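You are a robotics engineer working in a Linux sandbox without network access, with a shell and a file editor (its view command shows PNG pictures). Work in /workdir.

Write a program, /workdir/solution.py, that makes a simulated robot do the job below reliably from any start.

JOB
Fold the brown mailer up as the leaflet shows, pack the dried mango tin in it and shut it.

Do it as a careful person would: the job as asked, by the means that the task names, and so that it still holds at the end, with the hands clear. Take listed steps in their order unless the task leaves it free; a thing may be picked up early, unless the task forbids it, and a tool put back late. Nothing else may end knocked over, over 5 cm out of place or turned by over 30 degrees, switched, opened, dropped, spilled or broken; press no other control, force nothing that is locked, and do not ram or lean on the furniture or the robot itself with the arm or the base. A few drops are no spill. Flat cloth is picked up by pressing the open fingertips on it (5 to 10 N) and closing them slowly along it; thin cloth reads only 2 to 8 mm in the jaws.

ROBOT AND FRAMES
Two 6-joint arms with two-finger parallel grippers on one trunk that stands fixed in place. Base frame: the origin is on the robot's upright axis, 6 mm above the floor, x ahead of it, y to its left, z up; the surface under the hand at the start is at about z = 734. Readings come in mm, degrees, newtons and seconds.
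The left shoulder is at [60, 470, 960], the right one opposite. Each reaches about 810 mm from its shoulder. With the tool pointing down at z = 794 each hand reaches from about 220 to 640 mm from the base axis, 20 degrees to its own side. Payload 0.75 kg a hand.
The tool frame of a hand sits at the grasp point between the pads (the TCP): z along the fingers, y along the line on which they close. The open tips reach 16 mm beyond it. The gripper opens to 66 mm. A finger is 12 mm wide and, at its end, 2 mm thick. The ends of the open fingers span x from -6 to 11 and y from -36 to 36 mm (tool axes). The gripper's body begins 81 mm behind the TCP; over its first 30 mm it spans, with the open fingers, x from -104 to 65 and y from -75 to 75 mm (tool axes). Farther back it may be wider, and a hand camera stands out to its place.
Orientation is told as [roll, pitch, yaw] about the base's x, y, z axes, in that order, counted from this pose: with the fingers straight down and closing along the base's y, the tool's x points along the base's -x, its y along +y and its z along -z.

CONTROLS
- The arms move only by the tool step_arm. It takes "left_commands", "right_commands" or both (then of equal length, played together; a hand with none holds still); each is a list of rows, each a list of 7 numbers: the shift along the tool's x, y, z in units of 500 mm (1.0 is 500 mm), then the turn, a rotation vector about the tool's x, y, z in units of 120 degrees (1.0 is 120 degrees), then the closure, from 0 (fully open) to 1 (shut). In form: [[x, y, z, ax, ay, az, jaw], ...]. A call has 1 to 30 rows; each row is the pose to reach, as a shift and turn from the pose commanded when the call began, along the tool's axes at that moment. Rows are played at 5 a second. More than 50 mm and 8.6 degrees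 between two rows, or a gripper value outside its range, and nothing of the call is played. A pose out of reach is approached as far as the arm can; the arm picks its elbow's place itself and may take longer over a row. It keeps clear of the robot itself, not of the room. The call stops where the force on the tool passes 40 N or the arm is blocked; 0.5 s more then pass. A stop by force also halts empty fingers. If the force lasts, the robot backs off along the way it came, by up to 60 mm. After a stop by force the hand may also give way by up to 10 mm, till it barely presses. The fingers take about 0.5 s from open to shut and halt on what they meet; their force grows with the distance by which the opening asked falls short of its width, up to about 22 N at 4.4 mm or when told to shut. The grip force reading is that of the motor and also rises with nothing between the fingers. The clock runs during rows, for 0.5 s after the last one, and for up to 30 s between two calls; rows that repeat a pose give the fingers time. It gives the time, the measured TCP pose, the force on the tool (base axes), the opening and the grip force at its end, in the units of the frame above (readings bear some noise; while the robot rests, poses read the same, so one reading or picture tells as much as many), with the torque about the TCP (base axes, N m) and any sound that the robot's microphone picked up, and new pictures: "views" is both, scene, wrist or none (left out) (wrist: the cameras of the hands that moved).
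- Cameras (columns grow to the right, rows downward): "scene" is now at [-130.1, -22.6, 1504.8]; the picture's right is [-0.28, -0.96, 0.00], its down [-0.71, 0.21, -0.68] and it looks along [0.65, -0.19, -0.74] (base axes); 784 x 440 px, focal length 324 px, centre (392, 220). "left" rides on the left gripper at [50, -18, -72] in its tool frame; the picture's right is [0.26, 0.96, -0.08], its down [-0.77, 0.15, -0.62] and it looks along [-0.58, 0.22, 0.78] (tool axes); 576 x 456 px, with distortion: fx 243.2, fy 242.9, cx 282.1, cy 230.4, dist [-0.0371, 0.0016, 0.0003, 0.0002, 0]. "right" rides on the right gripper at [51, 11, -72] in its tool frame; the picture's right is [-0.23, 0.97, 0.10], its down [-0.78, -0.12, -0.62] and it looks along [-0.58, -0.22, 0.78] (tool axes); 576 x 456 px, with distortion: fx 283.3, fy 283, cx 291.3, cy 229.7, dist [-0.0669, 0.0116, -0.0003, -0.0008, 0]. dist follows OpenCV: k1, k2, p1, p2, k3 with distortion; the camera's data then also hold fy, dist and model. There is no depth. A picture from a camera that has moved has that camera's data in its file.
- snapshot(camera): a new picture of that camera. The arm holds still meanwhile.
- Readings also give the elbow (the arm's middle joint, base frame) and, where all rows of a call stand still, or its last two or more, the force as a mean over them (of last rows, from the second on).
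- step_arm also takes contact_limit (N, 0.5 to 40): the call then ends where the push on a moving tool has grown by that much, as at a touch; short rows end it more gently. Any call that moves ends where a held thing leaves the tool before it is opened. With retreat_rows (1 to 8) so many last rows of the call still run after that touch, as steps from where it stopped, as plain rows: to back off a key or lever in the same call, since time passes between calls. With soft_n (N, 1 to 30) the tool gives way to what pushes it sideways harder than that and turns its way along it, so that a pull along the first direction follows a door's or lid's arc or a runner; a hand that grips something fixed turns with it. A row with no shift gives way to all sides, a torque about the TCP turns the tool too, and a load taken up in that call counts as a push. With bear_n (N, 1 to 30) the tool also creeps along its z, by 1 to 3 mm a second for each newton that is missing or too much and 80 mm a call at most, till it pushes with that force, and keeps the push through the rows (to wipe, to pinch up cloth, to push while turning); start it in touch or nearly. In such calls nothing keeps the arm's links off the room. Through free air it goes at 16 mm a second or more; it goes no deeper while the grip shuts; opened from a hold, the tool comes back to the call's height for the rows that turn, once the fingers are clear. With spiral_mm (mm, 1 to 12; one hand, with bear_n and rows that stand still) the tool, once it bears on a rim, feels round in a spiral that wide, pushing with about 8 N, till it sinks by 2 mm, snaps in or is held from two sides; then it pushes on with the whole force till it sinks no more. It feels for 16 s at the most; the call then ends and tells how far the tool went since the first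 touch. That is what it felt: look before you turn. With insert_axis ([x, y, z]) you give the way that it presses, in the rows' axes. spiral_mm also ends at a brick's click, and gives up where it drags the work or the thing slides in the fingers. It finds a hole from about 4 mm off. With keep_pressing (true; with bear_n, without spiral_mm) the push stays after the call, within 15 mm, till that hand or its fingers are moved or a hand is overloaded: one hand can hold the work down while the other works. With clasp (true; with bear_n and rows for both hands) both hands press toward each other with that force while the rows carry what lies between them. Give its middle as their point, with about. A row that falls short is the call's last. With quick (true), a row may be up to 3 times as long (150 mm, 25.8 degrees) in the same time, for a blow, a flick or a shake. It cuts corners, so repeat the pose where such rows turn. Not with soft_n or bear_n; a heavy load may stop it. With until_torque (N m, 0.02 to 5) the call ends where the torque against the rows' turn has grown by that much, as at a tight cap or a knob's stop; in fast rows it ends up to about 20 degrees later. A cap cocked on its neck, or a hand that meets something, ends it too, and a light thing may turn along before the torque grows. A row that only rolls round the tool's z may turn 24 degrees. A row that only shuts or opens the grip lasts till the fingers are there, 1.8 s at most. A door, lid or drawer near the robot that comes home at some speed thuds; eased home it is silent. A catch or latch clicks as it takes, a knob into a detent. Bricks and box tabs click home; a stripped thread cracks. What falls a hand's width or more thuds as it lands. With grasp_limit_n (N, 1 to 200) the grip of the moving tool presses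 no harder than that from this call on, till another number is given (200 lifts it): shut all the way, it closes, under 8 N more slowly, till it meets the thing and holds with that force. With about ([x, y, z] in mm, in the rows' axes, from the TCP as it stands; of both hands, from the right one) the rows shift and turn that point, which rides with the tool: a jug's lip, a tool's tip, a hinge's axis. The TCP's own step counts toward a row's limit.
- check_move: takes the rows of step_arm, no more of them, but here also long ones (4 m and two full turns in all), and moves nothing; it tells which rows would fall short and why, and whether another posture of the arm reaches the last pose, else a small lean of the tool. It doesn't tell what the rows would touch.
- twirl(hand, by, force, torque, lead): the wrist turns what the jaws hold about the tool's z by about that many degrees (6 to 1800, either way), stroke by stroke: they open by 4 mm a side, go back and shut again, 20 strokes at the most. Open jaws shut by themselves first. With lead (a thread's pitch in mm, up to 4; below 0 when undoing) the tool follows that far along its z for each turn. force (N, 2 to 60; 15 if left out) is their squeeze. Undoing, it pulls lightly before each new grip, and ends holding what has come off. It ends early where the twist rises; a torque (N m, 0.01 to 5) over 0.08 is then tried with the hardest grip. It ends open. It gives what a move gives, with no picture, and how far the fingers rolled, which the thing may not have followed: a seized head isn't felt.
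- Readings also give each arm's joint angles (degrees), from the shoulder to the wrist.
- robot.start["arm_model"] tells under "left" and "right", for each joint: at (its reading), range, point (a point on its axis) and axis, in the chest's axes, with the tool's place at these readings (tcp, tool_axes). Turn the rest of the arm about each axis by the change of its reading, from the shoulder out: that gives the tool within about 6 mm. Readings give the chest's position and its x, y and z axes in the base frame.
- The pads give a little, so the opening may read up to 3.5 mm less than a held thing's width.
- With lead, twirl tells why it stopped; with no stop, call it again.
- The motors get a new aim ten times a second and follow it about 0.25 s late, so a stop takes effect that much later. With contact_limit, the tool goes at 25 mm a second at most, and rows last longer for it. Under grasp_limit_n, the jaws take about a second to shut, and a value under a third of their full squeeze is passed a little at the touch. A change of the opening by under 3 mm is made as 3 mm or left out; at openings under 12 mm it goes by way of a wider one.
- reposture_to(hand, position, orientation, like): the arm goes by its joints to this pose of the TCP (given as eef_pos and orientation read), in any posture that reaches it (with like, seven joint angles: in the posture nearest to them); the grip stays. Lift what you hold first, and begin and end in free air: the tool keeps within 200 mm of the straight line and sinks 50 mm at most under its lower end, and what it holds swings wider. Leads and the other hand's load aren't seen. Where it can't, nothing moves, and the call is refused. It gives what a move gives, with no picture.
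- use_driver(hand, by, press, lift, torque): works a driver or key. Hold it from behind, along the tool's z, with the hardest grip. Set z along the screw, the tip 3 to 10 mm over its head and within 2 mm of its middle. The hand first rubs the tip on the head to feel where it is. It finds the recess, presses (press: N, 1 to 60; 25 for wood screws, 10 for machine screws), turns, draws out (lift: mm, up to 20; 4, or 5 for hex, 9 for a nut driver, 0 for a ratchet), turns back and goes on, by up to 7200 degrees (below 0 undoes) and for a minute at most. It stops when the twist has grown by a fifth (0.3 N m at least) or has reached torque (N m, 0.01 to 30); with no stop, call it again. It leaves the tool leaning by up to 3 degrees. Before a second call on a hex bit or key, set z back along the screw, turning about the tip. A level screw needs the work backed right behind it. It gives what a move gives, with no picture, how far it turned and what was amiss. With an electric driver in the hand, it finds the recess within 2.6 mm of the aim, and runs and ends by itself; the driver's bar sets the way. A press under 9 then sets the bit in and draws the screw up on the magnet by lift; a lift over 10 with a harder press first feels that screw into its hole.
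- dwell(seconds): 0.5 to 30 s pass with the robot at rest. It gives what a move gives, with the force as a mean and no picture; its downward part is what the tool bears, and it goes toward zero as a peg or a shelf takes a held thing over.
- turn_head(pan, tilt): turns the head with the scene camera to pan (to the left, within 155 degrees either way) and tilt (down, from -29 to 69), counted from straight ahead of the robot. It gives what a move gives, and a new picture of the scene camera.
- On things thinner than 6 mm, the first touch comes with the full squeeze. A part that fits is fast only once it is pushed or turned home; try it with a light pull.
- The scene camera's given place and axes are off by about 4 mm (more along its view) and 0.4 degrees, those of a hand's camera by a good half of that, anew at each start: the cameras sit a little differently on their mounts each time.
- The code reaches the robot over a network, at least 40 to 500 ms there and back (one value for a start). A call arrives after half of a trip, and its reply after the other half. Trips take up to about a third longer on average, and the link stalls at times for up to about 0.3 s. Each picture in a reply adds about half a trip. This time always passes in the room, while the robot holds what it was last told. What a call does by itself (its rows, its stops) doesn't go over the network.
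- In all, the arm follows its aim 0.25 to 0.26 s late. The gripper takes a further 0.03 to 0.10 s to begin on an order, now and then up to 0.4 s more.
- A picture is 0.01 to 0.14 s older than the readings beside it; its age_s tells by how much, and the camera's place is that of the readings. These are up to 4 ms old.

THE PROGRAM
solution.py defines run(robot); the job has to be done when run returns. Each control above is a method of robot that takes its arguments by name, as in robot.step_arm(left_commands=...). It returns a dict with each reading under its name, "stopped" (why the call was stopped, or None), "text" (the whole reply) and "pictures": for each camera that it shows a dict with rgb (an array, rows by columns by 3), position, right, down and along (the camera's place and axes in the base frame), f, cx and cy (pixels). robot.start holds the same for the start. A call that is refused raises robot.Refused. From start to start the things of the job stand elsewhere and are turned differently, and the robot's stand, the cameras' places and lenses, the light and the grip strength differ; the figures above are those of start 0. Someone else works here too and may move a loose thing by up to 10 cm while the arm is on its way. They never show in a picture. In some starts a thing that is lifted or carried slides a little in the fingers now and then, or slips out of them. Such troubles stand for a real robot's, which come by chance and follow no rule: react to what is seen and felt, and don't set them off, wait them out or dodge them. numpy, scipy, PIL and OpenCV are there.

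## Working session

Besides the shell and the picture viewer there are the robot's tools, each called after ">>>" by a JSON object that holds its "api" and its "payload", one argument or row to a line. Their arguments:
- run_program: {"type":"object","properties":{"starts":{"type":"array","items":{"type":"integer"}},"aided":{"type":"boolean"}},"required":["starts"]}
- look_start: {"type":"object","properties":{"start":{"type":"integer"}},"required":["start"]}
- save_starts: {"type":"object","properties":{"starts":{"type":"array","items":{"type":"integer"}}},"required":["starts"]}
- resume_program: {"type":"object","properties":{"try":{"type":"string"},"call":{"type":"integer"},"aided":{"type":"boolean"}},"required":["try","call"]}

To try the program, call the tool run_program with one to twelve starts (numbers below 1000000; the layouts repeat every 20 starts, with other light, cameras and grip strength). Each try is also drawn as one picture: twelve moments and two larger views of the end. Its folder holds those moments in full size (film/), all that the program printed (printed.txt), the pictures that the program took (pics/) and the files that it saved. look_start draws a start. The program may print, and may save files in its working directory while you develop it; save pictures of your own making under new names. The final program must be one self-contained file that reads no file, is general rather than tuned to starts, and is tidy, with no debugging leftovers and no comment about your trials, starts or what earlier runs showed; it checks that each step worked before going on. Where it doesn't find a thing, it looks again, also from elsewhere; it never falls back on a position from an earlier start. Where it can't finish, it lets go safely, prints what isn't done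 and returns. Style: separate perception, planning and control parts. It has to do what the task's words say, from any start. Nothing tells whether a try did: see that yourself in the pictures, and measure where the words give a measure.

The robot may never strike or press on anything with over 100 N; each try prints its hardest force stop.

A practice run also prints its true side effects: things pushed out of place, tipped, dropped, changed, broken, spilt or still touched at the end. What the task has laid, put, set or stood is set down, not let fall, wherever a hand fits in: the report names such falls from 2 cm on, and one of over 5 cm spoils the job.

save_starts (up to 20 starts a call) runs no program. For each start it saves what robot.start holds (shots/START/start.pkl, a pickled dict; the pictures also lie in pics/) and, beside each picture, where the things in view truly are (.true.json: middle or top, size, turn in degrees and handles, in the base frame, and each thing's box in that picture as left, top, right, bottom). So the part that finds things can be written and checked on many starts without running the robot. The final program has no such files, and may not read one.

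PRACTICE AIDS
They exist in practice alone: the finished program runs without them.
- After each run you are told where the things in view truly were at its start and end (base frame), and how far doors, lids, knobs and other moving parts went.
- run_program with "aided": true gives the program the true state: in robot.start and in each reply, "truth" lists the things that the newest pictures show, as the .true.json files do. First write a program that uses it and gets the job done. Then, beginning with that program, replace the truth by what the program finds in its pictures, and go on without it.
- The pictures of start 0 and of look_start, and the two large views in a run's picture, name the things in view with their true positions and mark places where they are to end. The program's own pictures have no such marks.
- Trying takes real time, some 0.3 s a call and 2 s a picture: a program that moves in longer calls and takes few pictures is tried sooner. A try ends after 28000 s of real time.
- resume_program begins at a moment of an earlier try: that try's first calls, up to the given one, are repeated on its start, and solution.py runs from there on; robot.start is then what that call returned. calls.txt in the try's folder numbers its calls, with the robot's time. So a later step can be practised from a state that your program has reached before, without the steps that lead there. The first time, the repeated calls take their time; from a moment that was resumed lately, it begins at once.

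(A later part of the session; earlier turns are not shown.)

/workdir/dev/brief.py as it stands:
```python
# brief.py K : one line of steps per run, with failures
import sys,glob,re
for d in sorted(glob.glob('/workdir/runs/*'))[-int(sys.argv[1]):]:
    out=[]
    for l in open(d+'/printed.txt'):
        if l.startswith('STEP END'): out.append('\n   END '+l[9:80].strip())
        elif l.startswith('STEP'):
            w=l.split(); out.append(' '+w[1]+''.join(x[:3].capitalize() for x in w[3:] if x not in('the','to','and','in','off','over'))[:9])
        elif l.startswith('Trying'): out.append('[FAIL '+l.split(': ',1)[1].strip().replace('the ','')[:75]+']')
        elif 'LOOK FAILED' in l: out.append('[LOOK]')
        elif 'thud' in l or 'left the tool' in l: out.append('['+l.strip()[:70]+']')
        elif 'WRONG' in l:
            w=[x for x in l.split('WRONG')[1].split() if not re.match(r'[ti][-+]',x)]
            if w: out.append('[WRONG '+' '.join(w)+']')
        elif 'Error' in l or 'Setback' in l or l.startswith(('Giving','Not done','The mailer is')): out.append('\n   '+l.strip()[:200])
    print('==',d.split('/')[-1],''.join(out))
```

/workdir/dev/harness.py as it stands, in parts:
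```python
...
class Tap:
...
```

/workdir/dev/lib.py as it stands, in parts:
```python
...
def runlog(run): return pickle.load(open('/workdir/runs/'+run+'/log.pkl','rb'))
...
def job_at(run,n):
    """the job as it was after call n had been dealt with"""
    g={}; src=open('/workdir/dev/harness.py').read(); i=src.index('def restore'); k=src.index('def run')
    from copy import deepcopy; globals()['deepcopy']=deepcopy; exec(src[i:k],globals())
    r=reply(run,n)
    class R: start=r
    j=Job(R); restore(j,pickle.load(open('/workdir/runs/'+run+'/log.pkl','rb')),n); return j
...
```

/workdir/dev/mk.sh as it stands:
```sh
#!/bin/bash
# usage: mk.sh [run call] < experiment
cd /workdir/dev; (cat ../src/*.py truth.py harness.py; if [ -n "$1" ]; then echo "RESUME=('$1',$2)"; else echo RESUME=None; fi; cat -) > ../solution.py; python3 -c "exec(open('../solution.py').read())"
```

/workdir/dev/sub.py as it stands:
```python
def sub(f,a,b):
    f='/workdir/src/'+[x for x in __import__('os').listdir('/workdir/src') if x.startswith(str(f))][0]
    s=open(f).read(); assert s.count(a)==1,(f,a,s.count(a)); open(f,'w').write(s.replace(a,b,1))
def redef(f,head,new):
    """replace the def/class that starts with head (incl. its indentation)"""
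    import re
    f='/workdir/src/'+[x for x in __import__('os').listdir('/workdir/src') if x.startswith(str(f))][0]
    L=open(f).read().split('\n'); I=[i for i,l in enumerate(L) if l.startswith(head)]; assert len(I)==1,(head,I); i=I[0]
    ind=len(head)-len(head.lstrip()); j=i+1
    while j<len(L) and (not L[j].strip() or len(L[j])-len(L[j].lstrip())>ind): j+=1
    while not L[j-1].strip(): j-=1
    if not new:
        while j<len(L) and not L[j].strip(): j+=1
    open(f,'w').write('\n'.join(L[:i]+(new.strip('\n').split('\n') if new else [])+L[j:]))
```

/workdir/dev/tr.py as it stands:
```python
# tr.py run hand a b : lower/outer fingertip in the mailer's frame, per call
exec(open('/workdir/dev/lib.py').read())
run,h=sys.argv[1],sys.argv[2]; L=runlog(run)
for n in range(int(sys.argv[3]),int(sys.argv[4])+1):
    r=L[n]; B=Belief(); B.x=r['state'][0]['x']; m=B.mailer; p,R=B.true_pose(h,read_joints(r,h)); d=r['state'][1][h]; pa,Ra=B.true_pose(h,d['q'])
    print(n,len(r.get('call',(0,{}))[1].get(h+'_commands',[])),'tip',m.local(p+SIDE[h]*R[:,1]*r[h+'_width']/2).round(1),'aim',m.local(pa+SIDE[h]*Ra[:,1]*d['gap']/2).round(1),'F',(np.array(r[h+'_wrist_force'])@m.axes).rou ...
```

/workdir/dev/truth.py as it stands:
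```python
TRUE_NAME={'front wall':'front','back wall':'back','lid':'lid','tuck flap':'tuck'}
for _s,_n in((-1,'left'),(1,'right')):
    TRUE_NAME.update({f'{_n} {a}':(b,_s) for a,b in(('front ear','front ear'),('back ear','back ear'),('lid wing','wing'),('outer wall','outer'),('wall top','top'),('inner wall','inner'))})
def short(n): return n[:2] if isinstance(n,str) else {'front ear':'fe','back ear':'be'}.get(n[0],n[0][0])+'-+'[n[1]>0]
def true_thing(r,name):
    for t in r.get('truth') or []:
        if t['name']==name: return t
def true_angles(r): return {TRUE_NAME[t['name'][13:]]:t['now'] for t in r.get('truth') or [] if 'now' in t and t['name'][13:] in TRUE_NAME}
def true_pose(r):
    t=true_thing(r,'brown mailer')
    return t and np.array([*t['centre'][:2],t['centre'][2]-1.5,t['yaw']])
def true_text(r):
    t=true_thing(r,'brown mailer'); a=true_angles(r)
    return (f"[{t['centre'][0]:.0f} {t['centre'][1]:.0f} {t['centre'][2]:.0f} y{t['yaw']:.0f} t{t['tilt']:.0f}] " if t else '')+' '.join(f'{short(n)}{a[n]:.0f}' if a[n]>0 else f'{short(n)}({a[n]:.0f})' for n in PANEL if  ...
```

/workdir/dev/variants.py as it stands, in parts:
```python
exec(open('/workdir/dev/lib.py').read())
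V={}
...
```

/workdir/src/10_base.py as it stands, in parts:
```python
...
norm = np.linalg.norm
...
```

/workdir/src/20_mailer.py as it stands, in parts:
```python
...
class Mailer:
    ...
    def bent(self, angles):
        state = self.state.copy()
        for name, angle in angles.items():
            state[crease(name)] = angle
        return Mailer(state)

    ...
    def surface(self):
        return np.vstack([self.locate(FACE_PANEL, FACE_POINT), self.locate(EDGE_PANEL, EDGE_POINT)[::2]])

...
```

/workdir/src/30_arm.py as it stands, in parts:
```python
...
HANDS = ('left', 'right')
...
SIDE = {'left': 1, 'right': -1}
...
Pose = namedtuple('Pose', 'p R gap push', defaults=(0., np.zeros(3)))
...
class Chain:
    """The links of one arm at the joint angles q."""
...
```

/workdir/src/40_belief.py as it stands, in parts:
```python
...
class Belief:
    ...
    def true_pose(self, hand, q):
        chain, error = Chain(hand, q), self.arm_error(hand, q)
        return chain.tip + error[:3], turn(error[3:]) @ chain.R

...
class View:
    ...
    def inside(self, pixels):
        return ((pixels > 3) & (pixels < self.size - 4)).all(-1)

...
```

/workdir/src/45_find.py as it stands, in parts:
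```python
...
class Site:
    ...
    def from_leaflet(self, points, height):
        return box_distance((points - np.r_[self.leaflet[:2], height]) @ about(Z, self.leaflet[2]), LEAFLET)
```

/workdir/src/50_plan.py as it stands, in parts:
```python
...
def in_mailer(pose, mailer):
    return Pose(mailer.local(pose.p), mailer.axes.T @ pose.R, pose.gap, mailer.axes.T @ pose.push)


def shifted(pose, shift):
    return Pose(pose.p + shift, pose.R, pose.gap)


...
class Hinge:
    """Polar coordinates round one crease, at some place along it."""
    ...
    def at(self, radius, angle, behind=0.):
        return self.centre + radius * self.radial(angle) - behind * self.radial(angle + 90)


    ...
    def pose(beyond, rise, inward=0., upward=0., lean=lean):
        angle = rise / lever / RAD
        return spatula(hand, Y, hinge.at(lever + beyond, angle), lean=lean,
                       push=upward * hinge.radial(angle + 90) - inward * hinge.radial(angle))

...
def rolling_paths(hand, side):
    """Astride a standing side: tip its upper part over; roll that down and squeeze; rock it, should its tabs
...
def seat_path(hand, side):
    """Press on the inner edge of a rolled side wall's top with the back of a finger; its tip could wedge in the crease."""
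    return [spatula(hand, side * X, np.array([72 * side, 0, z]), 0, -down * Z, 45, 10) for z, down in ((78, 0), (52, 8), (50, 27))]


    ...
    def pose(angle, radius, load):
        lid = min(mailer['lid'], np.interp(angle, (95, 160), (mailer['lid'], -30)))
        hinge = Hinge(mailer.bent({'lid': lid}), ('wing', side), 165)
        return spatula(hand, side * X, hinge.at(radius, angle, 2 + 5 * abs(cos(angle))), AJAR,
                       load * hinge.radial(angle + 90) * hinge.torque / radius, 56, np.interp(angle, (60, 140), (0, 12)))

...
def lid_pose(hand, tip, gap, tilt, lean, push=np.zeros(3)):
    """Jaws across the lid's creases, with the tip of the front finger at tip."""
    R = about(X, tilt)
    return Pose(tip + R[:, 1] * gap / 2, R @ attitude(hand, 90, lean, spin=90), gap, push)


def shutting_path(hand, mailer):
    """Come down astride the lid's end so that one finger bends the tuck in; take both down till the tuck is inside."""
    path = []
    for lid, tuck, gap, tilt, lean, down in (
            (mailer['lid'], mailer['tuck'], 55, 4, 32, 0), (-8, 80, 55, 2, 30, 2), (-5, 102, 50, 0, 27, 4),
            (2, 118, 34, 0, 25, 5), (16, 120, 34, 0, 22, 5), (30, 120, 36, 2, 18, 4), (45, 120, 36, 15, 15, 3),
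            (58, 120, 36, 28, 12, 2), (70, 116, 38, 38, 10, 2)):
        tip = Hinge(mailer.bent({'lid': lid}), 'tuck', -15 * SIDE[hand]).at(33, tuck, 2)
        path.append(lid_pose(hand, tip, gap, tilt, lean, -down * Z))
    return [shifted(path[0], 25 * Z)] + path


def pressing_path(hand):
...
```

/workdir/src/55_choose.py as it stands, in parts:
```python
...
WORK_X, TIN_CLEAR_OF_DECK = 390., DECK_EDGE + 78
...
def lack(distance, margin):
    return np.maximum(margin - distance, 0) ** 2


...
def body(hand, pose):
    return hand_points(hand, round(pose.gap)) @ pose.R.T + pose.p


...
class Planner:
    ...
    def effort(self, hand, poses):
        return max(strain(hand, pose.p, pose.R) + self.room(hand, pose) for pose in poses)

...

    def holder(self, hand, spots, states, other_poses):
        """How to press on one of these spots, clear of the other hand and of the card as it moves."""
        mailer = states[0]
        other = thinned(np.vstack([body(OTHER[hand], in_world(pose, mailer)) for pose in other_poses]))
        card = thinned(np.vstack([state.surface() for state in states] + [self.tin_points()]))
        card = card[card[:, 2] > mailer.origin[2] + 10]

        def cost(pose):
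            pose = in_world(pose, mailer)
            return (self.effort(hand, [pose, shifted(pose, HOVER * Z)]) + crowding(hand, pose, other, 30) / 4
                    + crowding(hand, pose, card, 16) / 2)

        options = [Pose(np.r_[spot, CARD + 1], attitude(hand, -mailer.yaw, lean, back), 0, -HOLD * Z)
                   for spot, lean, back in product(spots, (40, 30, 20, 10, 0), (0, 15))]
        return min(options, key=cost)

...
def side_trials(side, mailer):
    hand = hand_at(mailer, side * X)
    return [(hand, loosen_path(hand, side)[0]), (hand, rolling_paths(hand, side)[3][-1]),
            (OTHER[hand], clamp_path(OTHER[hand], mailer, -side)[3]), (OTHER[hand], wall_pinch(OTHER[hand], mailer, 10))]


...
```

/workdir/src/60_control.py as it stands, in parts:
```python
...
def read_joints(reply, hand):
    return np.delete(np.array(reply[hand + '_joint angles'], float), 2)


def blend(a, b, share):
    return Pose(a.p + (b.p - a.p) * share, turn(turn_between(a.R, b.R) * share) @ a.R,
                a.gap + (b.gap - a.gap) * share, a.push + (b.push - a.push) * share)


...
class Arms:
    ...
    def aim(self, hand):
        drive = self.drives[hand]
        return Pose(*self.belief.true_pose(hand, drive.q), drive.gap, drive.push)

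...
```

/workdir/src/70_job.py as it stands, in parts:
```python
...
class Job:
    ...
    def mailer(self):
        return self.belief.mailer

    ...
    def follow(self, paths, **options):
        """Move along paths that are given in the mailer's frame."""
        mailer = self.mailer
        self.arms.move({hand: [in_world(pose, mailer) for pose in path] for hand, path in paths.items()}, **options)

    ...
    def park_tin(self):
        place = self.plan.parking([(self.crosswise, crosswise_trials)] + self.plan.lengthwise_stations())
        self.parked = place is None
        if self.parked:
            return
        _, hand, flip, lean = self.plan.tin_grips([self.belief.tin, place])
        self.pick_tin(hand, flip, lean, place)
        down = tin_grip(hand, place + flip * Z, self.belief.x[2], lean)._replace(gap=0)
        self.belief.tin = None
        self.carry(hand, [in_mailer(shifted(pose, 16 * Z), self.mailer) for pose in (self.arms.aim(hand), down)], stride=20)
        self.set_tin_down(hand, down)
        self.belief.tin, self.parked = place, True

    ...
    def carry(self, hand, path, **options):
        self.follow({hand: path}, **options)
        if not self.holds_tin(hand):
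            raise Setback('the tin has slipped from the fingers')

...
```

>>> {"api": "run_program", "payload": {
  "starts": [7,8,27,28,57],
  "aided": true
}}

```text
start 7: the program ran to its end; ended at 889 s after 287 calls; force stops 0; side effects: none; picture: runs/102_start7/film.png
truly, at the start (base frame, mm): brown mailer middle [455.0, -21.0, 737.0], turned -146.0 degrees; dried mango tin middle [403.0, -338.0, 752.0], turned -154.0 degrees; brown mailer inside top [457.0, -25.0, 738.0], turned -146.0 degrees; brown mailer front wall middle [408.0, 47.0, 737.0], turned to 0.0 degrees (shut 90.0, open 0.0); brown mailer right front ear middle [316.0, -17.0, 737.0], turned to -0.0 degrees (shut 90.0, open 0.0); brown mailer right outer wall middle [358.0, -87.0, 737.0], turned to -0.0 degrees (shut 90.0, open 0.0); brown mailer left front ear middle [501.0, 110.0, 737.0], turned to -0.0 degrees (shut 90.0, open 0.0); brown mailer right wall top middle [333.0, -104.0, 737.0], turned to 0.0 degrees (shut 90.0, open 0.0); brown mailer right lid wing middle [467.0, -214.0, 737.0], turned to 0.0 degrees (shut 90.0, open 0.0); brown mailer right inner wall middle [309.0, -121.0, 737.0], turned to 0.0 degrees (shut 90.0, open 0.0); brown mailer right back ear middle [408.0, -152.0, 737.0], turned to 0.0 degrees (shut 90.0, open 0.0); brown mailer left outer wall middle [552.0, 45.0, 737.0], turned to -0.0 degrees (shut 90.0, open 0.0); brown mailer back wall middle [502.0, -90.0, 737.0], turned to -0.0 degrees (shut 90.0, open 0.0); brown mailer lid middle [548.0, -157.0, 737.0], turned to -0.0 degrees (shut 90.0, open 0.0); brown mailer left wall top middle [576.0, 62.0, 737.0], turned to 0.0 degrees (shut 90.0, open 0.0); brown mailer tuck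 flap middle [591.0, -221.0, 737.0], turned to -0.0 degrees (shut 90.0, open 0.0)
truly, at the end (base frame, mm): brown mailer right wall top middle [443.0, -119.0, 790.0], turned to 92.8 degrees (shut 90.0, open 0.0); brown mailer left wall top middle [445.0, 56.0, 790.0], turned to 91.5 degrees (shut 90.0, open 0.0); brown mailer right outer wall middle [443.0, -122.0, 764.0], turned to 89.5 degrees (shut 90.0, open 0.0); brown mailer right lid wing middle [443.0, -111.0, 768.0], turned to 88.8 degrees (shut 90.0, open 0.0); brown mailer right inner wall middle [443.0, -115.0, 763.0], turned to 86.4 degrees (shut 90.0, open 0.0); brown mailer left outer wall middle [445.0, 60.0, 764.0], turned to 89.5 degrees (shut 90.0, open 0.0); brown mailer left lid wing middle [445.0, 49.0, 768.0], turned to 88.8 degrees (shut 90.0, open 0.0); brown mailer left inner wall middle [445.0, 53.0, 764.0], turned to 87.8 degrees (shut 90.0, open 0.0); brown mailer lid middle [445.0, -31.0, 787.0], turned to 91.5 degrees (shut 90.0, open 0.0); brown mailer front wall middle [387.0, -31.0, 763.0], turned to 89.3 degrees (shut 90.0, open 0.0); brown mailer tuck flap middle [390.0, -31.0, 762.0], turned to 88.0 degrees (shut 90.0, open 0.0); brown mailer back wall middle [500.0, -32.0, 763.0], turned to 90.9 degrees (shut 90.0, open 0.0); leaflet middle [718.0, -334.0, 868.0], turned -136.0 degrees
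truly, parts that move: brown mailer front wall turns from 90 (shut) to 0 (open) degrees: 0 at the start, 0 to 150.4 on the way, 89.3 at the end; brown mailer right front ear turns from 90 (shut) to 0 (open) degrees: -0 at the start, -32.7 to 166.6 on the way, 89.5 at the end; brown mailer right outer wall turns from 90 (shut) to 0 (open) degrees: -0 at the start, -0 to 90.5 on the way, 89.5 at the end; brown mailer left front ear turns from 90 (shut) to 0 (open) degrees: -0 at the start, -32.7 to 171.4 on the way, 89.5 at the end; brown mailer right wall top turns from 90 (shut) to 0 (open) degrees: 0 at the start, 0 to 94.1 on the way, 92.8 at the end; brown mailer right lid wing turns from 90 (shut) to 0 (open) degrees: 0 at the start, 0 to 166.1 on the way, 88.8 at the end; brown mailer right inner wall turns from 90 (shut) to 0 (open) degrees: 0 at the start, 0 to 108.4 on the way, 86.4 at the end; brown mailer right back ear turns from 90 (shut) to 0 (open) degrees: 0 at the start, -22.3 to 172 on the way, 89.5 at the end

start 8: the program ran to its end; ended at 1062 s after 300 calls; force stops 0; side effects: none; picture: runs/102_start8/film.png
truly, at the start (base frame, mm): brown mailer middle [463.0, 144.0, 750.0], turned -26.0 degrees; dried mango tin middle [391.0, -71.0, 765.0], turned 117.0 degrees; brown mailer inside top [465.0, 148.0, 751.0], turned -26.0 degrees; brown mailer front wall middle [428.0, 69.0, 750.0], turned to 0.0 degrees (shut 90.0, open 0.0); brown mailer left front ear middle [327.0, 118.0, 750.0], turned to -0.0 degrees (shut 90.0, open 0.0); brown mailer right front ear middle [529.0, 22.0, 750.0], turned to -0.0 degrees (shut 90.0, open 0.0); brown mailer left wall top middle [331.0, 207.0, 750.0], turned to -0.0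 degrees (shut 90.0, open 0.0); brown mailer left inner wall middle [304.0, 220.0, 750.0], turned to -0.0 degrees (shut 90.0, open 0.0); brown mailer left outer wall middle [357.0, 195.0, 750.0], turned to -0.0 degrees (shut 90.0, open 0.0); brown mailer left back ear middle [397.0, 266.0, 750.0], turned to 0.0 degrees (shut 90.0, open 0.0); brown mailer left lid wing middle [446.0, 336.0, 750.0], turned to 0.0 degrees (shut 90.0, open 0.0); brown mailer back wall middle [499.0, 219.0, 750.0], turned to -0.0 degrees (shut 90.0, open 0.0); brown mailer right outer wall middle [570.0, 93.0, 750.0], turned to -0.0 degrees (shut 90.0, open 0.0); leaflet middle [681.0, -124.0, 881.0], turned -138.0 degrees; brown mailer right wall top middle [596.0, 80.0, 750.0], turned to 0.0 degrees (shut 90.0, open 0.0); brown mailer lid middle [534.0, 292.0, 750.0], turned to -0.0 degrees (shut 90.0, open 0.0)
truly, at the end (base frame, mm): brown mailer left wall top middle [393.0, 87.0, 803.0], turned to 91.7 degrees (shut 90.0, open 0.0); brown mailer right wall top middle [392.0, -88.0, 803.0], turned to 93.2 degrees (shut 90.0, open 0.0); brown mailer left outer wall middle [393.0, 90.0, 777.0], turned to 89.5 degrees (shut 90.0, open 0.0); brown mailer right outer wall middle [392.0, -92.0, 777.0], turned to 89.5 degrees (shut 90.0, open 0.0); brown mailer left lid wing middle [393.0, 79.0, 781.0], turned to 88.8 degrees (shut 90.0, open 0.0); brown mailer right lid wing middle [392.0, -81.0, 781.0], turned to 88.8 degrees (shut 90.0, open 0.0); brown mailer left inner wall middle [393.0, 83.0, 777.0], turned to 87.5 degrees (shut 90.0, open 0.0); brown mailer right inner wall middle [392.0, -85.0, 777.0], turned to 86.0 degrees (shut 90.0, open 0.0); brown mailer lid middle [393.0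, -1.0, 801.0], turned to 91.1 degrees (shut 90.0, open 0.0); brown mailer front wall middle [336.0, 0.0, 776.0], turned to 89.1 degrees (shut 90.0, open 0.0); brown mailer tuck flap middle [339.0, 0.0, 775.0], turned to 88.4 degrees (shut 90.0, open 0.0); brown mailer back wall middle [448.0, -1.0, 777.0], turned to 91.3 degrees (shut 90.0, open 0.0); leaflet middle [683.0, -125.0, 881.0], turned -137.0 degrees
truly, parts that move: brown mailer front wall turns from 90 (shut) to 0 (open) degrees: 0 at the start, 0 to 149.4 on the way, 89.1 at the end; brown mailer left front ear turns from 90 (shut) to 0 (open) degrees: -0 at the start, -29.6 to 168.4 on the way, 89.5 at the end; brown mailer right front ear turns from 90 (shut) to 0 (open) degrees: -0 at the start, -29.6 to 171.3 on the way, 89.5 at the end; brown mailer left wall top turns from 90 (shut) to 0 (open) degrees: -0 at the start, -0 to 94.1 on the way, 91.7 at the end; brown mailer left inner wall turns from 90 (shut) to 0 (open) degrees: -0 at the start, -0 to 104.8 on the way, 87.5 at the end; brown mailer left outer wall turns from 90 (shut) to 0 (open) degrees: -0 at the start, -0 to 90.5 on the way, 89.5 at the end; brown mailer left back ear turns from 90 (shut) to 0 (open) degrees: 0 at the start, -16.5 to 171.1 on the way, 89.5 at the end; brown mailer left lid wing turns from 90 (shut) to 0 (open) degrees: 0 at the start, 0 to 164.7 on the way, 88.8 at the end

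start 27: the program ran to its end; ended at 1052 s after 320 calls; force stops 0; side effects: none; picture: runs/102_start27/film.png
truly, at the start (base frame, mm): brown mailer middle [455.0, -21.0, 751.0], turned -146.0 degrees; dried mango tin middle [403.0, -338.0, 767.0], turned -154.0 degrees; brown mailer inside top [457.0, -24.0, 753.0], turned -146.0 degrees; brown mailer front wall middle [408.0, 47.0, 751.0], turned to 0.0 degrees (shut 90.0, open 0.0); brown mailer right front ear middle [316.0, -17.0, 751.0], turned to -0.0 degrees (shut 90.0, open 0.0); brown mailer right outer wall middle [358.0, -87.0, 751.0], turned to -0.0 degrees (shut 90.0, open 0.0); brown mailer left front ear middle [501.0, 110.0, 751.0], turned to -0.0 degrees (shut 90.0, open 0.0); brown mailer right wall top middle [333.0, -104.0, 751.0], turned to 0.0 degrees (shut 90.0, open 0.0); brown mailer right inner wall middle [309.0, -121.0, 751.0], turned to 0.0 degrees (shut 90.0, open 0.0); brown mailer left outer wall middle [552.0, 45.0, 751.0], turned to -0.0 degrees (shut 90.0, open 0.0); brown mailer right back ear middle [408.0, -152.0, 751.0], turned to 0.0 degrees (shut 90.0, open 0.0); brown mailer back wall middle [502.0, -90.0, 751.0], turned to -0.0 degrees (shut 90.0, open 0.0); brown mailer right lid wing middle [467.0, -214.0, 751.0], turned to 0.0 degrees (shut 90.0, open 0.0); brown mailer left wall top middle [576.0, 62.0, 751.0], turned to 0.0 degrees (shut 90.0, open 0.0); brown mailer left inner wall middle [601.0, 79.0, 751.0], turned to 0.0 degrees (shut 90.0, open 0.0); brown mailer left back ear middle [593.0, -25.0, 751.0], turned to 0.0 degrees (shut 90.0, open 0.0)
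truly, at the end (base frame, mm): brown mailer right wall top middle [359.0, -135.0, 804.0], turned to 92.6 degrees (shut 90.0, open 0.0); brown mailer left wall top middle [352.0, 41.0, 804.0], turned to 91.2 degrees (shut 90.0, open 0.0); brown mailer right outer wall middle [359.0, -138.0, 778.0], turned to 89.5 degrees (shut 90.0, open 0.0); brown mailer right lid wing middle [359.0, -127.0, 783.0], turned to 88.8 degrees (shut 90.0, open 0.0); brown mailer right inner wall middle [359.0, -131.0, 778.0], turned to 86.6 degrees (shut 90.0, open 0.0); brown mailer left outer wall middle [352.0, 44.0, 778.0], turned to 89.5 degrees (shut 90.0, open 0.0); brown mailer left lid wing middle [352.0, 32.0, 783.0], turned to 90.5 degrees (shut 90.0, open 0.0); brown mailer left inner wall middle [352.0, 37.0, 778.0], turned to 88.0 degrees (shut 90.0, open 0.0); brown mailer lid middle [356.0, -47.0, 802.0], turned to 91.0 degrees (shut 90.0, open 0.0); brown mailer front wall middle [299.0, -49.0, 777.0], turned to 89.1 degrees (shut 90.0, open 0.0); brown mailer tuck flap middle [302.0, -49.0, 777.0], turned to 88.5 degrees (shut 90.0, open 0.0); brown mailer back wall middle [411.0, -45.0, 778.0], turned to 91.4 degrees (shut 90.0, open 0.0); leaflet middle [718.0, -333.0, 882.0], turned -136.0 degrees
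truly, parts that move: brown mailer front wall turns from 90 (shut) to 0 (open) degrees: 0 at the start, 0 to 154.5 on the way, 89.1 at the end; brown mailer right front ear turns from 90 (shut) to 0 (open) degrees: -0 at the start, -47.6 to 170.5 on the way, 89.5 at the end; brown mailer right outer wall turns from 90 (shut) to 0 (open) degrees: -0 at the start, -0 to 90.5 on the way, 89.5 at the end; brown mailer left front ear turns from 90 (shut) to 0 (open) degrees: -0 at the start, -47.6 to 166 on the way, 89.5 at the end; brown mailer right wall top turns from 90 (shut) to 0 (open) degrees: 0 at the start, 0 to 94.1 on the way, 92.6 at the end; brown mailer right inner wall turns from 90 (shut) to 0 (open) degrees: 0 at the start, 0 to 109.1 on the way, 86.6 at the end; brown mailer left outer wall turns from 90 (shut) to 0 (open) degrees: -0 at the start, -0 to 90.5 on the way, 89.5 at the end; brown mailer right back ear turns from 90 (shut) to 0 (open) degrees: 0 at the start, -23.6 to 168.6 on the way, 89.5 at the end

start 28: the program ran to its end; ended at 1042 s after 311 calls; force stops 0; side effects: none; picture: runs/102_start28/film.png
truly, at the start (base frame, mm): brown mailer middle [464.0, 144.0, 732.0], turned -26.0 degrees; dried mango tin middle [390.0, -71.0, 747.0], turned 117.0 degrees; brown mailer inside top [465.0, 147.0, 733.0], turned -26.0 degrees; brown mailer left lid wing middle [446.0, 336.0, 732.0], turned to 0.0 degrees (shut 90.0, open 0.0); brown mailer tuck flap middle [568.0, 362.0, 732.0], turned to -0.0 degrees (shut 90.0, open 0.0); brown mailer lid middle [534.0, 292.0, 732.0], turned to -0.0 degrees (shut 90.0, open 0.0); brown mailer left back ear middle [398.0, 266.0, 732.0], turned to 0.0 degrees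 (shut 90.0, open 0.0); brown mailer back wall middle [499.0, 219.0, 732.0], turned to -0.0 degrees (shut 90.0, open 0.0); brown mailer left outer wall middle [358.0, 194.0, 732.0], turned to -0.0 degrees (shut 90.0, open 0.0); brown mailer left wall top middle [331.0, 207.0, 732.0], turned to -0.0 degrees (shut 90.0, open 0.0); brown mailer right lid wing middle [624.0, 251.0, 732.0], turned to 0.0 degrees (shut 90.0, open 0.0); brown mailer left inner wall middle [304.0, 220.0, 732.0], turned to -0.0 degrees (shut 90.0, open 0.0); brown mailer right back ear middle [600.0, 169.0, 732.0], turned to 0.0 degrees (shut 90.0, open 0.0); brown mailer left front ear middle [327.0, 118.0, 732.0], turned to -0.0 degrees (shut 90.0, open 0.0); brown mailer front wall middle [428.0, 69.0, 732.0], turned to 0.0 degrees (shut 90.0, open 0.0); brown mailer right outer wall middle [570.0, 93.0, 732.0], turned to -0.0 degrees (shut 90.0, open 0.0)
truly, at the end (base frame, mm): brown mailer right wall top middle [389.0, -86.0, 785.0], turned to 92.7 degrees (shut 90.0, open 0.0); brown mailer left wall top middle [392.0, 90.0, 785.0], turned to 91.5 degrees (shut 90.0, open 0.0); brown mailer right outer wall middle [389.0, -89.0, 759.0], turned to 89.5 degrees (shut 90.0, open 0.0); brown mailer left outer wall middle [392.0, 93.0, 759.0], turned to 89.5 degrees (shut 90.0, open 0.0); brown mailer right lid wing middle [389.0, -78.0, 763.0], turned to 88.8 degrees (shut 90.0, open 0.0); brown mailer right inner wall middle [389.0, -82.0, 759.0], turned to 86.5 degrees (shut 90.0, open 0.0); brown mailer left lid wing middle [392.0, 82.0, 763.0], turned to 88.8 degrees (shut 90.0, open 0.0); brown mailer left inner wall middle [392.0, 86.0, 759.0], turned to 87.7 degrees (shut 90.0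, open 0.0); brown mailer lid middle [391.0, 2.0, 783.0], turned to 91.5 degrees (shut 90.0, open 0.0); brown mailer front wall middle [333.0, 3.0, 758.0], turned to 89.2 degrees (shut 90.0, open 0.0); brown mailer tuck flap middle [337.0, 3.0, 757.0], turned to 88.0 degrees (shut 90.0, open 0.0); brown mailer back wall middle [446.0, 1.0, 759.0], turned to 90.9 degrees (shut 90.0, open 0.0); leaflet middle [694.0, -116.0, 863.0], turned -138.0 degrees
truly, parts that move: brown mailer left lid wing turns from 90 (shut) to 0 (open) degrees: 0 at the start, 0 to 171.5 on the way, 88.8 at the end; brown mailer tuck flap turns from 90 (shut) to 0 (open) degrees: -0 at the start, -0 to 130 on the way, 88 at the end; brown mailer lid turns from 90 (shut) to 0 (open) degrees: -0 at the start, -29.3 to 91.5 on the way, 91.5 at the end; brown mailer left back ear turns from 90 (shut) to 0 (open) degrees: 0 at the start, -16.1 to 172 on the way, 89.5 at the end; brown mailer back wall turns from 90 (shut) to 0 (open) degrees: -0 at the start, -0 to 144.1 on the way, 90.9 at the end; brown mailer left outer wall turns from 90 (shut) to 0 (open) degrees: -0 at the start, -0 to 90.5 on the way, 89.5 at the end; brown mailer left wall top turns from 90 (shut) to 0 (open) degrees: -0 at the start, -0 to 94.1 on the way, 91.5 at the end; brown mailer right lid wing turns from 90 (shut) to 0 (open) degrees: 0 at the start, 0 to 172 on the way, 88.8 at the end

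start 57: the program ran to its end; ended at 832 s after 273 calls; force stops 0; side effects: none; picture: runs/102_start57/film.png
truly, at the start (base frame, mm): brown mailer middle [270.0, 326.0, 750.0], turned -120.0 degrees; dried mango tin middle [240.0, -68.0, 765.0], turned -34.0 degrees; brown mailer inside top [273.0, 324.0, 751.0], turned -120.0 degrees; brown mailer left front ear middle [255.0, 464.0, 750.0], turned to -0.0 degrees (shut 90.0, open 0.0); brown mailer front wall middle [198.0, 367.0, 750.0], turned to 0.0 degrees (shut 90.0, open 0.0); brown mailer left outer wall middle [328.0, 428.0, 750.0], turned to -0.0 degrees (shut 90.0, open 0.0); brown mailer left wall top middle [343.0, 454.0, 750.0], turned to 0.0 degrees (shut 90.0, open 0.0); brown mailer left inner wall middle [358.0, 479.0, 750.0], turned to 0.0 degrees (shut 90.0, open 0.0); brown mailer left back ear middle [396.0, 382.0, 750.0], turned to 0.0 degrees (shut 90.0, open 0.0); brown mailer back wall middle [342.0, 284.0, 750.0], turned to -0.0 degrees (shut 90.0, open 0.0); brown mailer right outer wall middle [211.0, 224.0, 750.0], turned to -0.0 degrees (shut 90.0, open 0.0); oregano jar middle [160.0, -742.0, 782.0], turned -96.0 degrees; brown mailer right wall top middle [196.0, 198.0, 750.0], turned to 0.0 degrees (shut 90.0, open 0.0); brown mailer right inner wall middle [181.0, 173.0, 750.0], turned to 0.0 degrees (shut 90.0, open 0.0); brown mailer right back ear middle [284.0, 188.0, 750.0], turned to 0.0 degrees (shut 90.0, open 0.0); brown mailer left lid wing middle [462.0, 328.0, 750.0], turned to 0.0 degrees (shut 90.0, open 0.0)
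truly, at the end (base frame, mm): brown mailer right wall top middle [368.0, -88.0, 803.0], turned to 92.7 degrees (shut 90.0, open 0.0); brown mailer left wall top middle [362.0, 88.0, 803.0], turned to 91.3 degrees (shut 90.0, open 0.0); brown mailer right outer wall middle [368.0, -91.0, 777.0], turned to 89.5 degrees (shut 90.0, open 0.0); brown mailer right lid wing middle [367.0, -79.0, 781.0], turned to 90.3 degrees (shut 90.0, open 0.0); brown mailer left outer wall middle [362.0, 91.0, 777.0], turned to 89.5 degrees (shut 90.0, open 0.0); brown mailer right inner wall middle [368.0, -84.0, 777.0], turned to 86.5 degrees (shut 90.0, open 0.0); brown mailer left lid wing middle [363.0, 80.0, 781.0], turned to 88.8 degrees (shut 90.0, open 0.0); brown mailer left inner wall middle [363.0, 84.0, 777.0], turned to 87.9 degrees (shut 90.0, open 0.0); brown mailer lid middle [365.0, 0.0, 801.0], turned to 91.1 degrees (shut 90.0, open 0.0); brown mailer front wall middle [308.0, -2.0, 776.0], turned to 89.1 degrees (shut 90.0, open 0.0); brown mailer tuck flap middle [311.0, -1.0, 775.0], turned to 88.5 degrees (shut 90.0, open 0.0); brown mailer back wall middle [421.0, 2.0, 777.0], turned to 91.3 degrees (shut 90.0, open 0.0); leaflet middle [689.0, 205.0, 881.0], turned -105.0 degrees
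truly, parts that move: brown mailer left front ear turns from 90 (shut) to 0 (open) degrees: -0 at the start, -26.8 to 172 on the way, 89.5 at the end; brown mailer front wall turns from 90 (shut) to 0 (open) degrees: 0 at the start, 0 to 148.3 on the way, 89.1 at the end; brown mailer left outer wall turns from 90 (shut) to 0 (open) degrees: -0 at the start, -1.2 to 90.5 on the way, 89.5 at the end; brown mailer left wall top turns from 90 (shut) to 0 (open) degrees: 0 at the start, -0.2 to 94.1 on the way, 91.3 at the end; brown mailer left inner wall turns from 90 (shut) to 0 (open) degrees: 0 at the start, -0.1 to 109.1 on the way, 87.9 at the end; brown mailer left back ear turns from 90 (shut) to 0 (open) degrees: 0 at the start, -18 to 164.8 on the way, 89.5 at the end; brown mailer back wall turns from 90 (shut) to 0 (open) degrees: -0 at the start, -0 to 144.8 on the way, 91.3 at the end; brown mailer right outer wall turns from 90 (shut) to 0 (open) degrees: -0 at the start, -0 to 90.5 on the way, 89.5 at the end
```

```bash
cd /workdir && python3 dev/brief.py 5
```

```text
== 102_start27  #3PutTinAsi[FAIL tin has been moved.] #8PutTinAsi #21LayBlaStr #29LayBlaStr #37LayBlaStr #45LayBlaStr #53LayBlaStr #61LayBlaStr #69LayBlaStr #77GetLidTab #88CreTuc #97RaiFroBac #116TurTraFac #123FolRigFro #134FolRigBac #134MakRooFol #152FolLefFro #163FolLefBac #174GetLefSid #186RolLefSid #201PreLefSid #207GetRigSid #219RolRigSid #234PreRigSid #240FolLefWin #254FolLefWin #268FolRigWin #268MakRooFol #289PacTin #304ShuLid #312ShuLid
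   END []
== 102_start28  #3PutTinAsi #16LayBlaStr #25LayBlaStr #33LayBlaStr #41LayBlaStr #49LayBlaStr #57LayBlaStr #66GetLidTab #85CreTuc #94RaiFroBac #113TurTraFac #121FolRigFro #132FolRigBac #132MakRooFol #150FolLefFro #150MakRooFol #168FolLefBac #179GetLefSid #191RolLefSid #206PreLefSid #212GetRigSid #224RolRigSid #239PreRigSid #245FolLefWin #259FolRigWin #259MakRooFol #281PacTin #281MakRooPac[WRONG w+89] #303ShuLid[WRONG tu114]
   END []
== 102_start57  #3PutTinAsi #18LayBlaStr #27LayBlaStr #35LayBlaStr #43LayBlaStr #52GetLidTab #71CreTuc #80RaiFroBac #99TurTraFac #106FolRigFro #117FolRigBac #128FolLefFro #139FolLefBac #139MakRooFol #157GetLefSid #169RolLefSid #184PreLefSid #190GetRigSid #202RolRigSid #218PreRigSid #224FolLefWin #238FolRigWin #252PacTin #265ShuLid
   END []
== 102_start7  #3PutTinAsi #14LayBlaStr #22LayBlaStr #30LayBlaStr #38LayBlaStr #46LayBlaStr #54GetLidTab #65CreTuc #74RaiFroBac #93TurTraFac #100FolRigFro #111FolRigBac #111MakRooFol #129FolLefFro #129MakRooFol #147FolLefBac #158GetLefSid #170RolLefSid #185PreLefSid #191GetRigSid #191MakRooGet #210RolRigSid #225PreRigSid #231FolLefWin #245FolRigWin #259PacTin #259MakRooPac #279ShuLid
   END []
== 102_start8  #3PutTinAsi #16LayBlaStr #24LayBlaStr #32LayBlaStr #40LayBlaStr #48LayBlaStr #56GetLidTab #75CreTuc #84RaiFroBac #103TurTraFac #111FolRigFro #122FolRigBac #122MakRooFol #140FolLefFro #140MakRooFol #158FolLefBac #169GetLefSid #181RolLefSid #196PreLefSid #202GetRigSid #214RolRigSid #229PreRigSid #235FolLefWin #249FolRigWin #249MakRooFol #270PacTin #270MakRooPac #292ShuLid
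   END []
```

```bash
cd /workdir && cat dev/seg.sh; dev/seg.sh 102_start27 3 78 | grep -v '=>' | cut -c1-150; dev/seg.sh 102_start27 300 330| cut -c1-330;  dev/seg.sh 102_start28 16 66 | grep -v '=>'| cut -c1-150; python3 - <<'E'
exec(open('/workdir/dev/lib.py').read())
for run in ('102_start28','102_start27'):
  L=runlog(run)
  for name in ('leaflet','dried mango tin'):
    last=None
    for n in L:
        t=true_thing(L[n],name)
        if t and (last is None or norm(np.subtract(t['centre'],last))>2): print(run,name,n,t['centre'],t['yaw']); last=t['centre']
E
```

```text
#!/bin/bash
# seg.sh run from to [width]
grep -v '^ *$' /workdir/runs/$1/printed.txt | awk -v a=$2 -v b=$3 '{if(match($0,/#[0-9]+/)){n=substr($0,RSTART+1,RLENGTH-1)+0} if(n>=a&&n<=b)print}' | cut -c1-${4:-200}
STEP #3 6s put the tin aside
Trying to put the tin aside: the tin has been moved.
#8 30s look q0.90 [458 -28 747 y-146]  | [455 -21 751 y-146 t0] 
STEP #8 30s put the tin aside
#21 64s look q0.87 [458 -28 747 y-146]  | [455 -21 751 y-146 t0] 
STEP #21 64s lay the blank straight
#23 71s look q0.87 [459 -28 747 y-146]  | [455 -21 751 y-146 t0] 
#29 85s look q0.81 [413 -75 747 y-96]  | [410 -67 751 y-96 t0] 
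STEP #29 85s lay the blank straight
#31 92s look q0.74 [413 -74 747 y-96]  | [410 -67 751 y-96 t0] 
#37 106s look q0.80 [417 -124 748 y-49]  | [414 -118 751 y-49 t0] 
STEP #37 106s lay the blank straight
#39 112s look q0.79 [417 -124 747 y-49]  | [414 -118 751 y-49 t0] 
#45 125s look q0.79 [441 -113 747 y-20]  | [439 -107 751 y-20 t0] 
STEP #45 125s lay the blank straight
#47 132s look q0.82 [441 -112 747 y-20]  | [439 -107 751 y-20 t0] 
#53 146s look q0.72 [439 -109 747 y-14]  | [439 -104 751 y-14 t0] 
STEP #53 146s lay the blank straight
#55 151s look q0.79 [439 -109 747 y-14]  | [439 -104 751 y-14 t0] 
#61 165s look q0.74 [429 -109 747 y-8]  | [429 -104 751 y-8 t0] 
STEP #61 165s lay the blank straight
#63 171s look q0.77 [429 -109 747 y-8]  | [429 -104 751 y-8 t0] 
#69 184s look q0.75 [429 -107 747 y-6]  | [430 -102 751 y-6 t0] 
STEP #69 184s lay the blank straight
#71 191s look q0.72 [429 -107 747 y-6]  | [430 -102 751 y-6 t0] 
#77 205s look q0.73 [423 -103 748 y-0]  | [424 -98 751 y0 t0] 
STEP #77 205s get the lid off the table
#304 967s look q0.76 [429 -43 749 y-87] fr90 ba90 li(-11) tu56 fe-90 be-90 w-90 o-90 t-90 i-90 fe+90 be+90 w+88 o+90 t+90 i+90 | [430 -39 751 y-87 t0] tu54 fe-90 be-90 w-90 o-90 t-91 i-88 fe+90 be+90 
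  => [430 -39 751 y-87 t0] tu54 fe-90 be-90 w-90 o-90 t-91 i-88 fe+90 be+90 w+89 o+90 t+93 i+87 
STEP #304 967s shut the lid
#306 972s look q0.74 [429 -43 749 y-87] fr90 ba90 li(-11) tu56 fe-90 be-90 w-90 o-90 t-90 i-90 fe+90 be+90 w+88 o+90 t+90 i+90 | [430 -39 751 y-87 t0] ba89 li(-9) tu54 fe-90 w-90 o-90 t-91 i-88 be+90 
#312 997s look q0.84 [359 -53 749 y-88] fr90 ba90 li3 tu61 fe-90 be-90 w-91 o-90 t-90 i-90 fe+90 be+90 w+85 o+90 t+90 i+90 | [359 -49 751 y-88 t0] ba90 li3 tu65 fe-90 w-90 o-90 t-91 i-88 fe+90 w+83 o+
  => [359 -49 751 y-88 t0] ba90 li3 tu65 fe-90 w-90 o-90 t-91 i-88 fe+90 w+83 o+90 t+93 i+87 
STEP #312 997s shut the lid
#314 1027s look q0.83 [358 -53 750 y-88] fr90 ba90 li3 tu60 fe-90 be-90 w-91 o-90 t-90 i-90 fe+90 be+90 w+84 o+90 t+90 i+90 | [359 -49 751 y-88 t0] fr89 ba90 li3 tu65 fe-90 w-90 o-90 t-91 i-88 w+83 o+
#320 1052s look q0.78 [354 -52 750 y-88] fr90 ba90 li92 tu83 fe-90 be-90 w-91 o-90 t-90 i-90 fe+90 be+90 w+84 o+90 t+90 i+90 | fr89 ba91 li91 tu88 w-90 o-90 t-91 i-88 w+89 o+90 t+93 i+87
  => fr89 ba91 li91 tu88 w-90 o-90 t-91 i-88 w+89 o+90 t+93 i+87 
STEP END []
#16 53s look q0.83 [462 145 733 y-25]  | [464 144 732 y-26 t0] 
STEP #16 53s lay the blank straight
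#18 60s look q0.82 [462 145 733 y-25]  | [464 144 732 y-26 t0] 
#25 75s look q0.85 [430 141 733 y-61]  | [432 140 732 y-61 t0] 
STEP #25 75s lay the blank straight
#27 82s look q0.80 [430 141 733 y-61]  | [432 140 732 y-61 t0] 
#33 97s look q0.87 [421 147 733 y-101]  | [424 146 732 y-100 t0] 
STEP #33 97s lay the blank straight
#35 104s look q0.88 [421 147 733 y-101]  | [424 146 732 y-100 t0] 
#41 121s look q0.88 [451 185 732 y-146]  | [454 185 732 y-146 t0] 
STEP #41 121s lay the blank straight
#43 128s look q0.85 [451 185 732 y-146]  | [454 185 732 y-146 t0] 
#49 144s look q0.83 [478 198 732 y174]  | [482 199 732 y174 t0] 
STEP #49 144s lay the blank straight
#51 152s look q0.82 [478 198 732 y173]  | [482 199 732 y174 t0] 
#57 166s look q0.86 [420 81 732 y164]  | [425 82 732 y164 t0] 
STEP #57 166s lay the blank straight
#59 173s look q0.84 [420 80 732 y164]  | [425 82 732 y164 t0] 
#66 189s look q0.85 [411 69 732 y164]  | [416 71 732 y164 t0] 
STEP #66 189s get the lid off the table
102_start28 leaflet 4 [681.0, -124.0, 863.0] -138.0
102_start28 leaflet 11 [683.0, -126.0, 863.0] -137.0
102_start28 leaflet 248 [694.0, -116.0, 863.0] -138.0
102_start28 dried mango tin 0 [390.0, -71.0, 747.0] 117.0
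102_start28 dried mango tin 10 [388.0, -72.0, 748.0] 117.0
102_start28 dried mango tin 11 [460.0, -367.0, 762.0] 71.0
102_start28 dried mango tin 12 [456.0, -367.0, 748.0] 71.0
102_start28 dried mango tin 13 [461.0, -366.0, 747.0] 71.0
102_start28 dried mango tin 295 [457.0, -365.0, 748.0] 71.0
102_start28 dried mango tin 296 [370.0, -183.0, 762.0] 90.0
102_start28 dried mango tin 298 [371.0, 0.0, 818.0] 90.0
102_start28 dried mango tin 299 [381.0, 1.0, 750.0] 90.0
102_start28 dried mango tin 300 [383.0, 2.0, 750.0] 90.0
102_start27 leaflet 4 [718.0, -333.0, 882.0] -136.0
102_start27 dried mango tin 0 [403.0, -338.0, 767.0] -154.0
102_start27 dried mango tin 4 [460.0, -326.0, 767.0] -154.0
102_start27 dried mango tin 5 [483.0, -322.0, 767.0] -154.0
102_start27 dried mango tin 16 [381.0, -440.0, 783.0] -153.0
102_start27 dried mango tin 17 [377.0, -441.0, 767.0] -153.0
102_start27 dried mango tin 18 [380.0, -441.0, 767.0] -154.0
102_start27 dried mango tin 296 [379.0, -439.0, 767.0] -154.0
102_start27 dried mango tin 297 [411.0, -217.0, 783.0] -90.0
102_start27 dried mango tin 299 [409.0, -38.0, 835.0] -89.0
102_start27 dried mango tin 300 [421.0, -38.0, 770.0] -89.0
102_start27 dried mango tin 301 [424.0, -34.0, 770.0] -90.0
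102_start27 dried mango tin 302 [422.0, -36.0, 770.0] -89.0
102_start27 dried mango tin 307 [401.0, -39.0, 770.0] -85.0
102_start27 dried mango tin 308 [372.0, -38.0, 770.0] -86.0
102_start27 dried mango tin 310 [364.0, -41.0, 770.0] -87.0
102_start27 dried mango tin 311 [364.0, -45.0, 770.0] -87.0
102_start27 dried mango tin 316 [363.0, -43.0, 770.0] -87.0
102_start27 dried mango tin 317 [361.0, -42.0, 770.0] -87.0
```

```bash
cd /workdir && python3 - <<'E'
exec(open('/workdir/dev/lib.py').read())
L=runlog('102_start28'); print([n for n in L if true_thing(L[n],'leaflet')])
j=job_at('102_start28',3); S=j.belief.site; print(S.leaflet, j.crosswise.state[:4])
for n in range(4,300):
    r=L[n]
    if 'state' not in r: continue
    B=Belief(); B.x=r['state'][0]['x']; out=[]
    for h in HANDS:
        q=read_joints(r,h); p,R=B.true_pose(h,q); c=Chain(h,q)
        out+=[S.from_leaflet(body(h,Pose(p,R,r[h+'_width'])),B.x[2]).min(), S.from_leaflet(np.linspace(c.elbow,c.wrist,8),B.x[2]).min()-35]
    out.append(S.from_leaflet(B.mailer.surface(),B.x[2]).min())
    if min(out)<14: print(n,np.round(out),end='; ')
print()
for h in HANDS: os.system(f'python3 dev/tr.py 102_start27 {h} 305 310 | cut -c1-120')
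E
ls runs/102_start27/film
```

```text
305 0 tip [-212.5   11.8  169.8] aim [-211.4   11.8  172.2] F [-3. -5.  0.] q5 57 [430 -39 751 y-87 t0] ba89 li(-9) tu54
306 1 tip [-212.4   11.9  169.7] aim [-211.3   11.9  172.1] F [-3. -5. -0.] q5 57 [430 -39 751 y-87 t0] ba89 li(-9) tu54
307 0 tip [-212.4   11.9  169.7] aim [-211.3   11.9  172.1] F [-3. -6.  0.] q5 57 [403 -43 751 y-87 t0] fr89 ba91 li(-8)
308 0 tip [-212.4   11.9  169.7] aim [-211.3   11.9  172.1] F [-2. -4. -0.] q5 57 [367 -42 751 y-87 t0] fr89 ba91 li15 t
309 0 tip [-212.4   11.9  169.7] aim [-211.3   11.9  172.1] F [-4. -4. -1.] q5 57 [366 -43 751 y-86 t0] fr89 ba90 li6 tu
310 0 tip [-212.4   11.9  169.7] aim [-211.3   11.9  172.1] F [-5. -5. -0.] q5 57 [359 -45 751 y-88 t0] fr89 ba90 li5 tu
305 11 tip [ 13.5 110.8 220.6] aim [ 15.  110.5 215.4] F [-4.  7.  1.] q5 73 [430 -39 751 y-87 t0] ba89 li(-9) tu54 fe-9
306 1 tip [ 15.7 111.1 220.2] aim [ 17.3 110.5 214.9] F [-3.  7.  3.] q5 73 [430 -39 751 y-87 t0] ba89 li(-9) tu54 fe-90
307 30 tip [ 19.   42.1 131. ] aim [ 15.   39.6 139.3] F [-5.  7.  0.] q5 65 [403 -43 751 y-87 t0] fr89 ba91 li(-8) tu13
308 30 tip [14.8 -9.6 80.6] aim [ 15.  -17.3  76.3] F [ 5. -4.  8.] q5 37 [367 -42 751 y-87 t0] fr89 ba91 li15 tu97 w-90
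309 19 tip [12.6 -7.6 80.3] aim [ 15. -22.  55.] F [ 7. -6. 35.] q5 54 [366 -43 751 y-86 t0] fr89 ba90 li6 tu94 w-90 t-9
310 6 tip [ 17.1 -16.8  90.7] aim [ 15. -22.  95.] F [-1.  1. -4.] q5 60 [359 -45 751 y-88 t0] fr89 ba90 li5 tu76 w-90 t
[4, 5, 6, 7, 8, 9, 10, 11, 12, 13, 14, 15, 16, 24, 25, 32, 33, 40, 41, 48, 49, 248, 249, 250, 251, 270, 271, 272, 273, 274, 275, 276, 277, 278, 279, 280, 311]
[615.  -50.  -43.5] [405.16  62.87 731.67 164.  ]
32 [340. 446.  13.  65.  23.]; 33 [340. 446.  13.  66.  22.]; 41 [338. 444.  13.  66.  10.]; 42 [292. 387.  75. 123.  10.]; 43 [293. 387.  76. 124.   9.]; 44 [293. 383.  74. 112.   9.]; 45 [293. 383.  75. 113.   9.]; 48 [337. 442.  13.  69.  61.]; 49 [336. 443.  13.  69.  55.]; 140 [353. 462.   9. 112.  58.]; 141 [168. 257.   8. 111.  58.]; 142 [169. 257.   8. 111.  58.]; 143 [166. 249.   8. 111.  58.]; 144 [166. 249.   8. 111.  58.]; 229 [201. 298.   1.  90.  37.]; 
00_0s.png
01_112s.png
02_231s.png
03_436s.png
04_567s.png
05_710s.png
06_763s.png
07_837s.png
08_890s.png
09_950s.png
10_997s.png
11_1052s.png
```

```bash
cd /workdir && python3 - <<'E'
exec(open('/workdir/dev/sub.py').read())
redef(50,'def shutting_path','''
def shutting_path(hand, mailer):
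    """Come down astride the lid's end so that one finger bends the tuck in; take both down till the tuck is inside."""
    path, lids = [], (-20, -8, -5, 2, 16, 30, 45, 58, 70)
    for lid, tuck, gap, down in zip(np.maximum((-90,) + lids[1:], mailer['lid']), (mailer['tuck'], 80, 102, 118, 120, 120, 120, 120, 116),
                                    (55, 55, 50, 34, 34, 36, 36, 36, 38), (0, 2, 4, 5, 5, 4, 3, 2, 2)):
        tilt = np.interp(lid, lids, (4, 2, 0, 0, 0, 2, 15, 28, 38))
        lean = np.interp(lid, lids, (32, 30, 27, 25, 22, 18, 15, 12, 10))
        tip = Hinge(mailer.bent({'lid': lid}), 'tuck', -15 * SIDE[hand]).at(33, tuck, 2)
        path.append(lid_pose(hand, tip, gap, tilt, lean, -down * Z))
    return [shifted(path[0], 25 * Z)] + path
''')
sub(55,"(hand, rolling_paths(hand, side)[3][-1]),","(hand, rolling_paths(hand, side)[3][-1]), (hand, seat_path(hand, side)[0]),")
sub(55,"    def holder(self","""    def detour(self, hand, start, goal):
        \"\"\"The poses by way of which the hand carries the tin from start to goal, clear of the leaflet and the deck.\"\"\"
        def cost(way):
            poses = [blend(a, b, share) for a, b in zip(way, way[1:]) for share in (.2, .5, .8)] + way[1:2]
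            tips = np.array([pose.p for pose in poses])
            return (sum(self.effort(hand, [pose]) for pose in poses) + norm(way[1].p - middle.p) / 5
                    + lack(self.belief.site.from_leaflet(tips, self.belief.x[2]), 80).sum() + lack(tips[:, 0], TIN_CLEAR_OF_DECK).sum())

        middle = blend(start, goal, .5)
        return min(([start, shifted(middle, ahead * X), goal] for ahead in range(-120, 121, 20)), key=cost)

    def holder(self""")
sub(70,"self.carry(hand, [in_mailer(shifted(pose, 16 * Z), self.mailer) for pose in (self.arms.aim(hand), down)], stride=20)",
"way = self.plan.detour(hand, shifted(self.arms.aim(hand), 16 * Z), shifted(down, 16 * Z))\n        self.carry(hand, [in_mailer(pose, self.mailer) for pose in way], stride=20)")
E
dev/mk.sh 102_start27 306 <<'E'
def main(j):
    hand='right'; Tap.verbose=2
    P=shutting_path(hand,j.mailer)
    for a,b in zip(P[:6],P[1:7]):
        for t in (.5,1): j.follow({hand:[blend(a,b,t)]},stride=4,twist=3)
E
```

```text
(no output)
```

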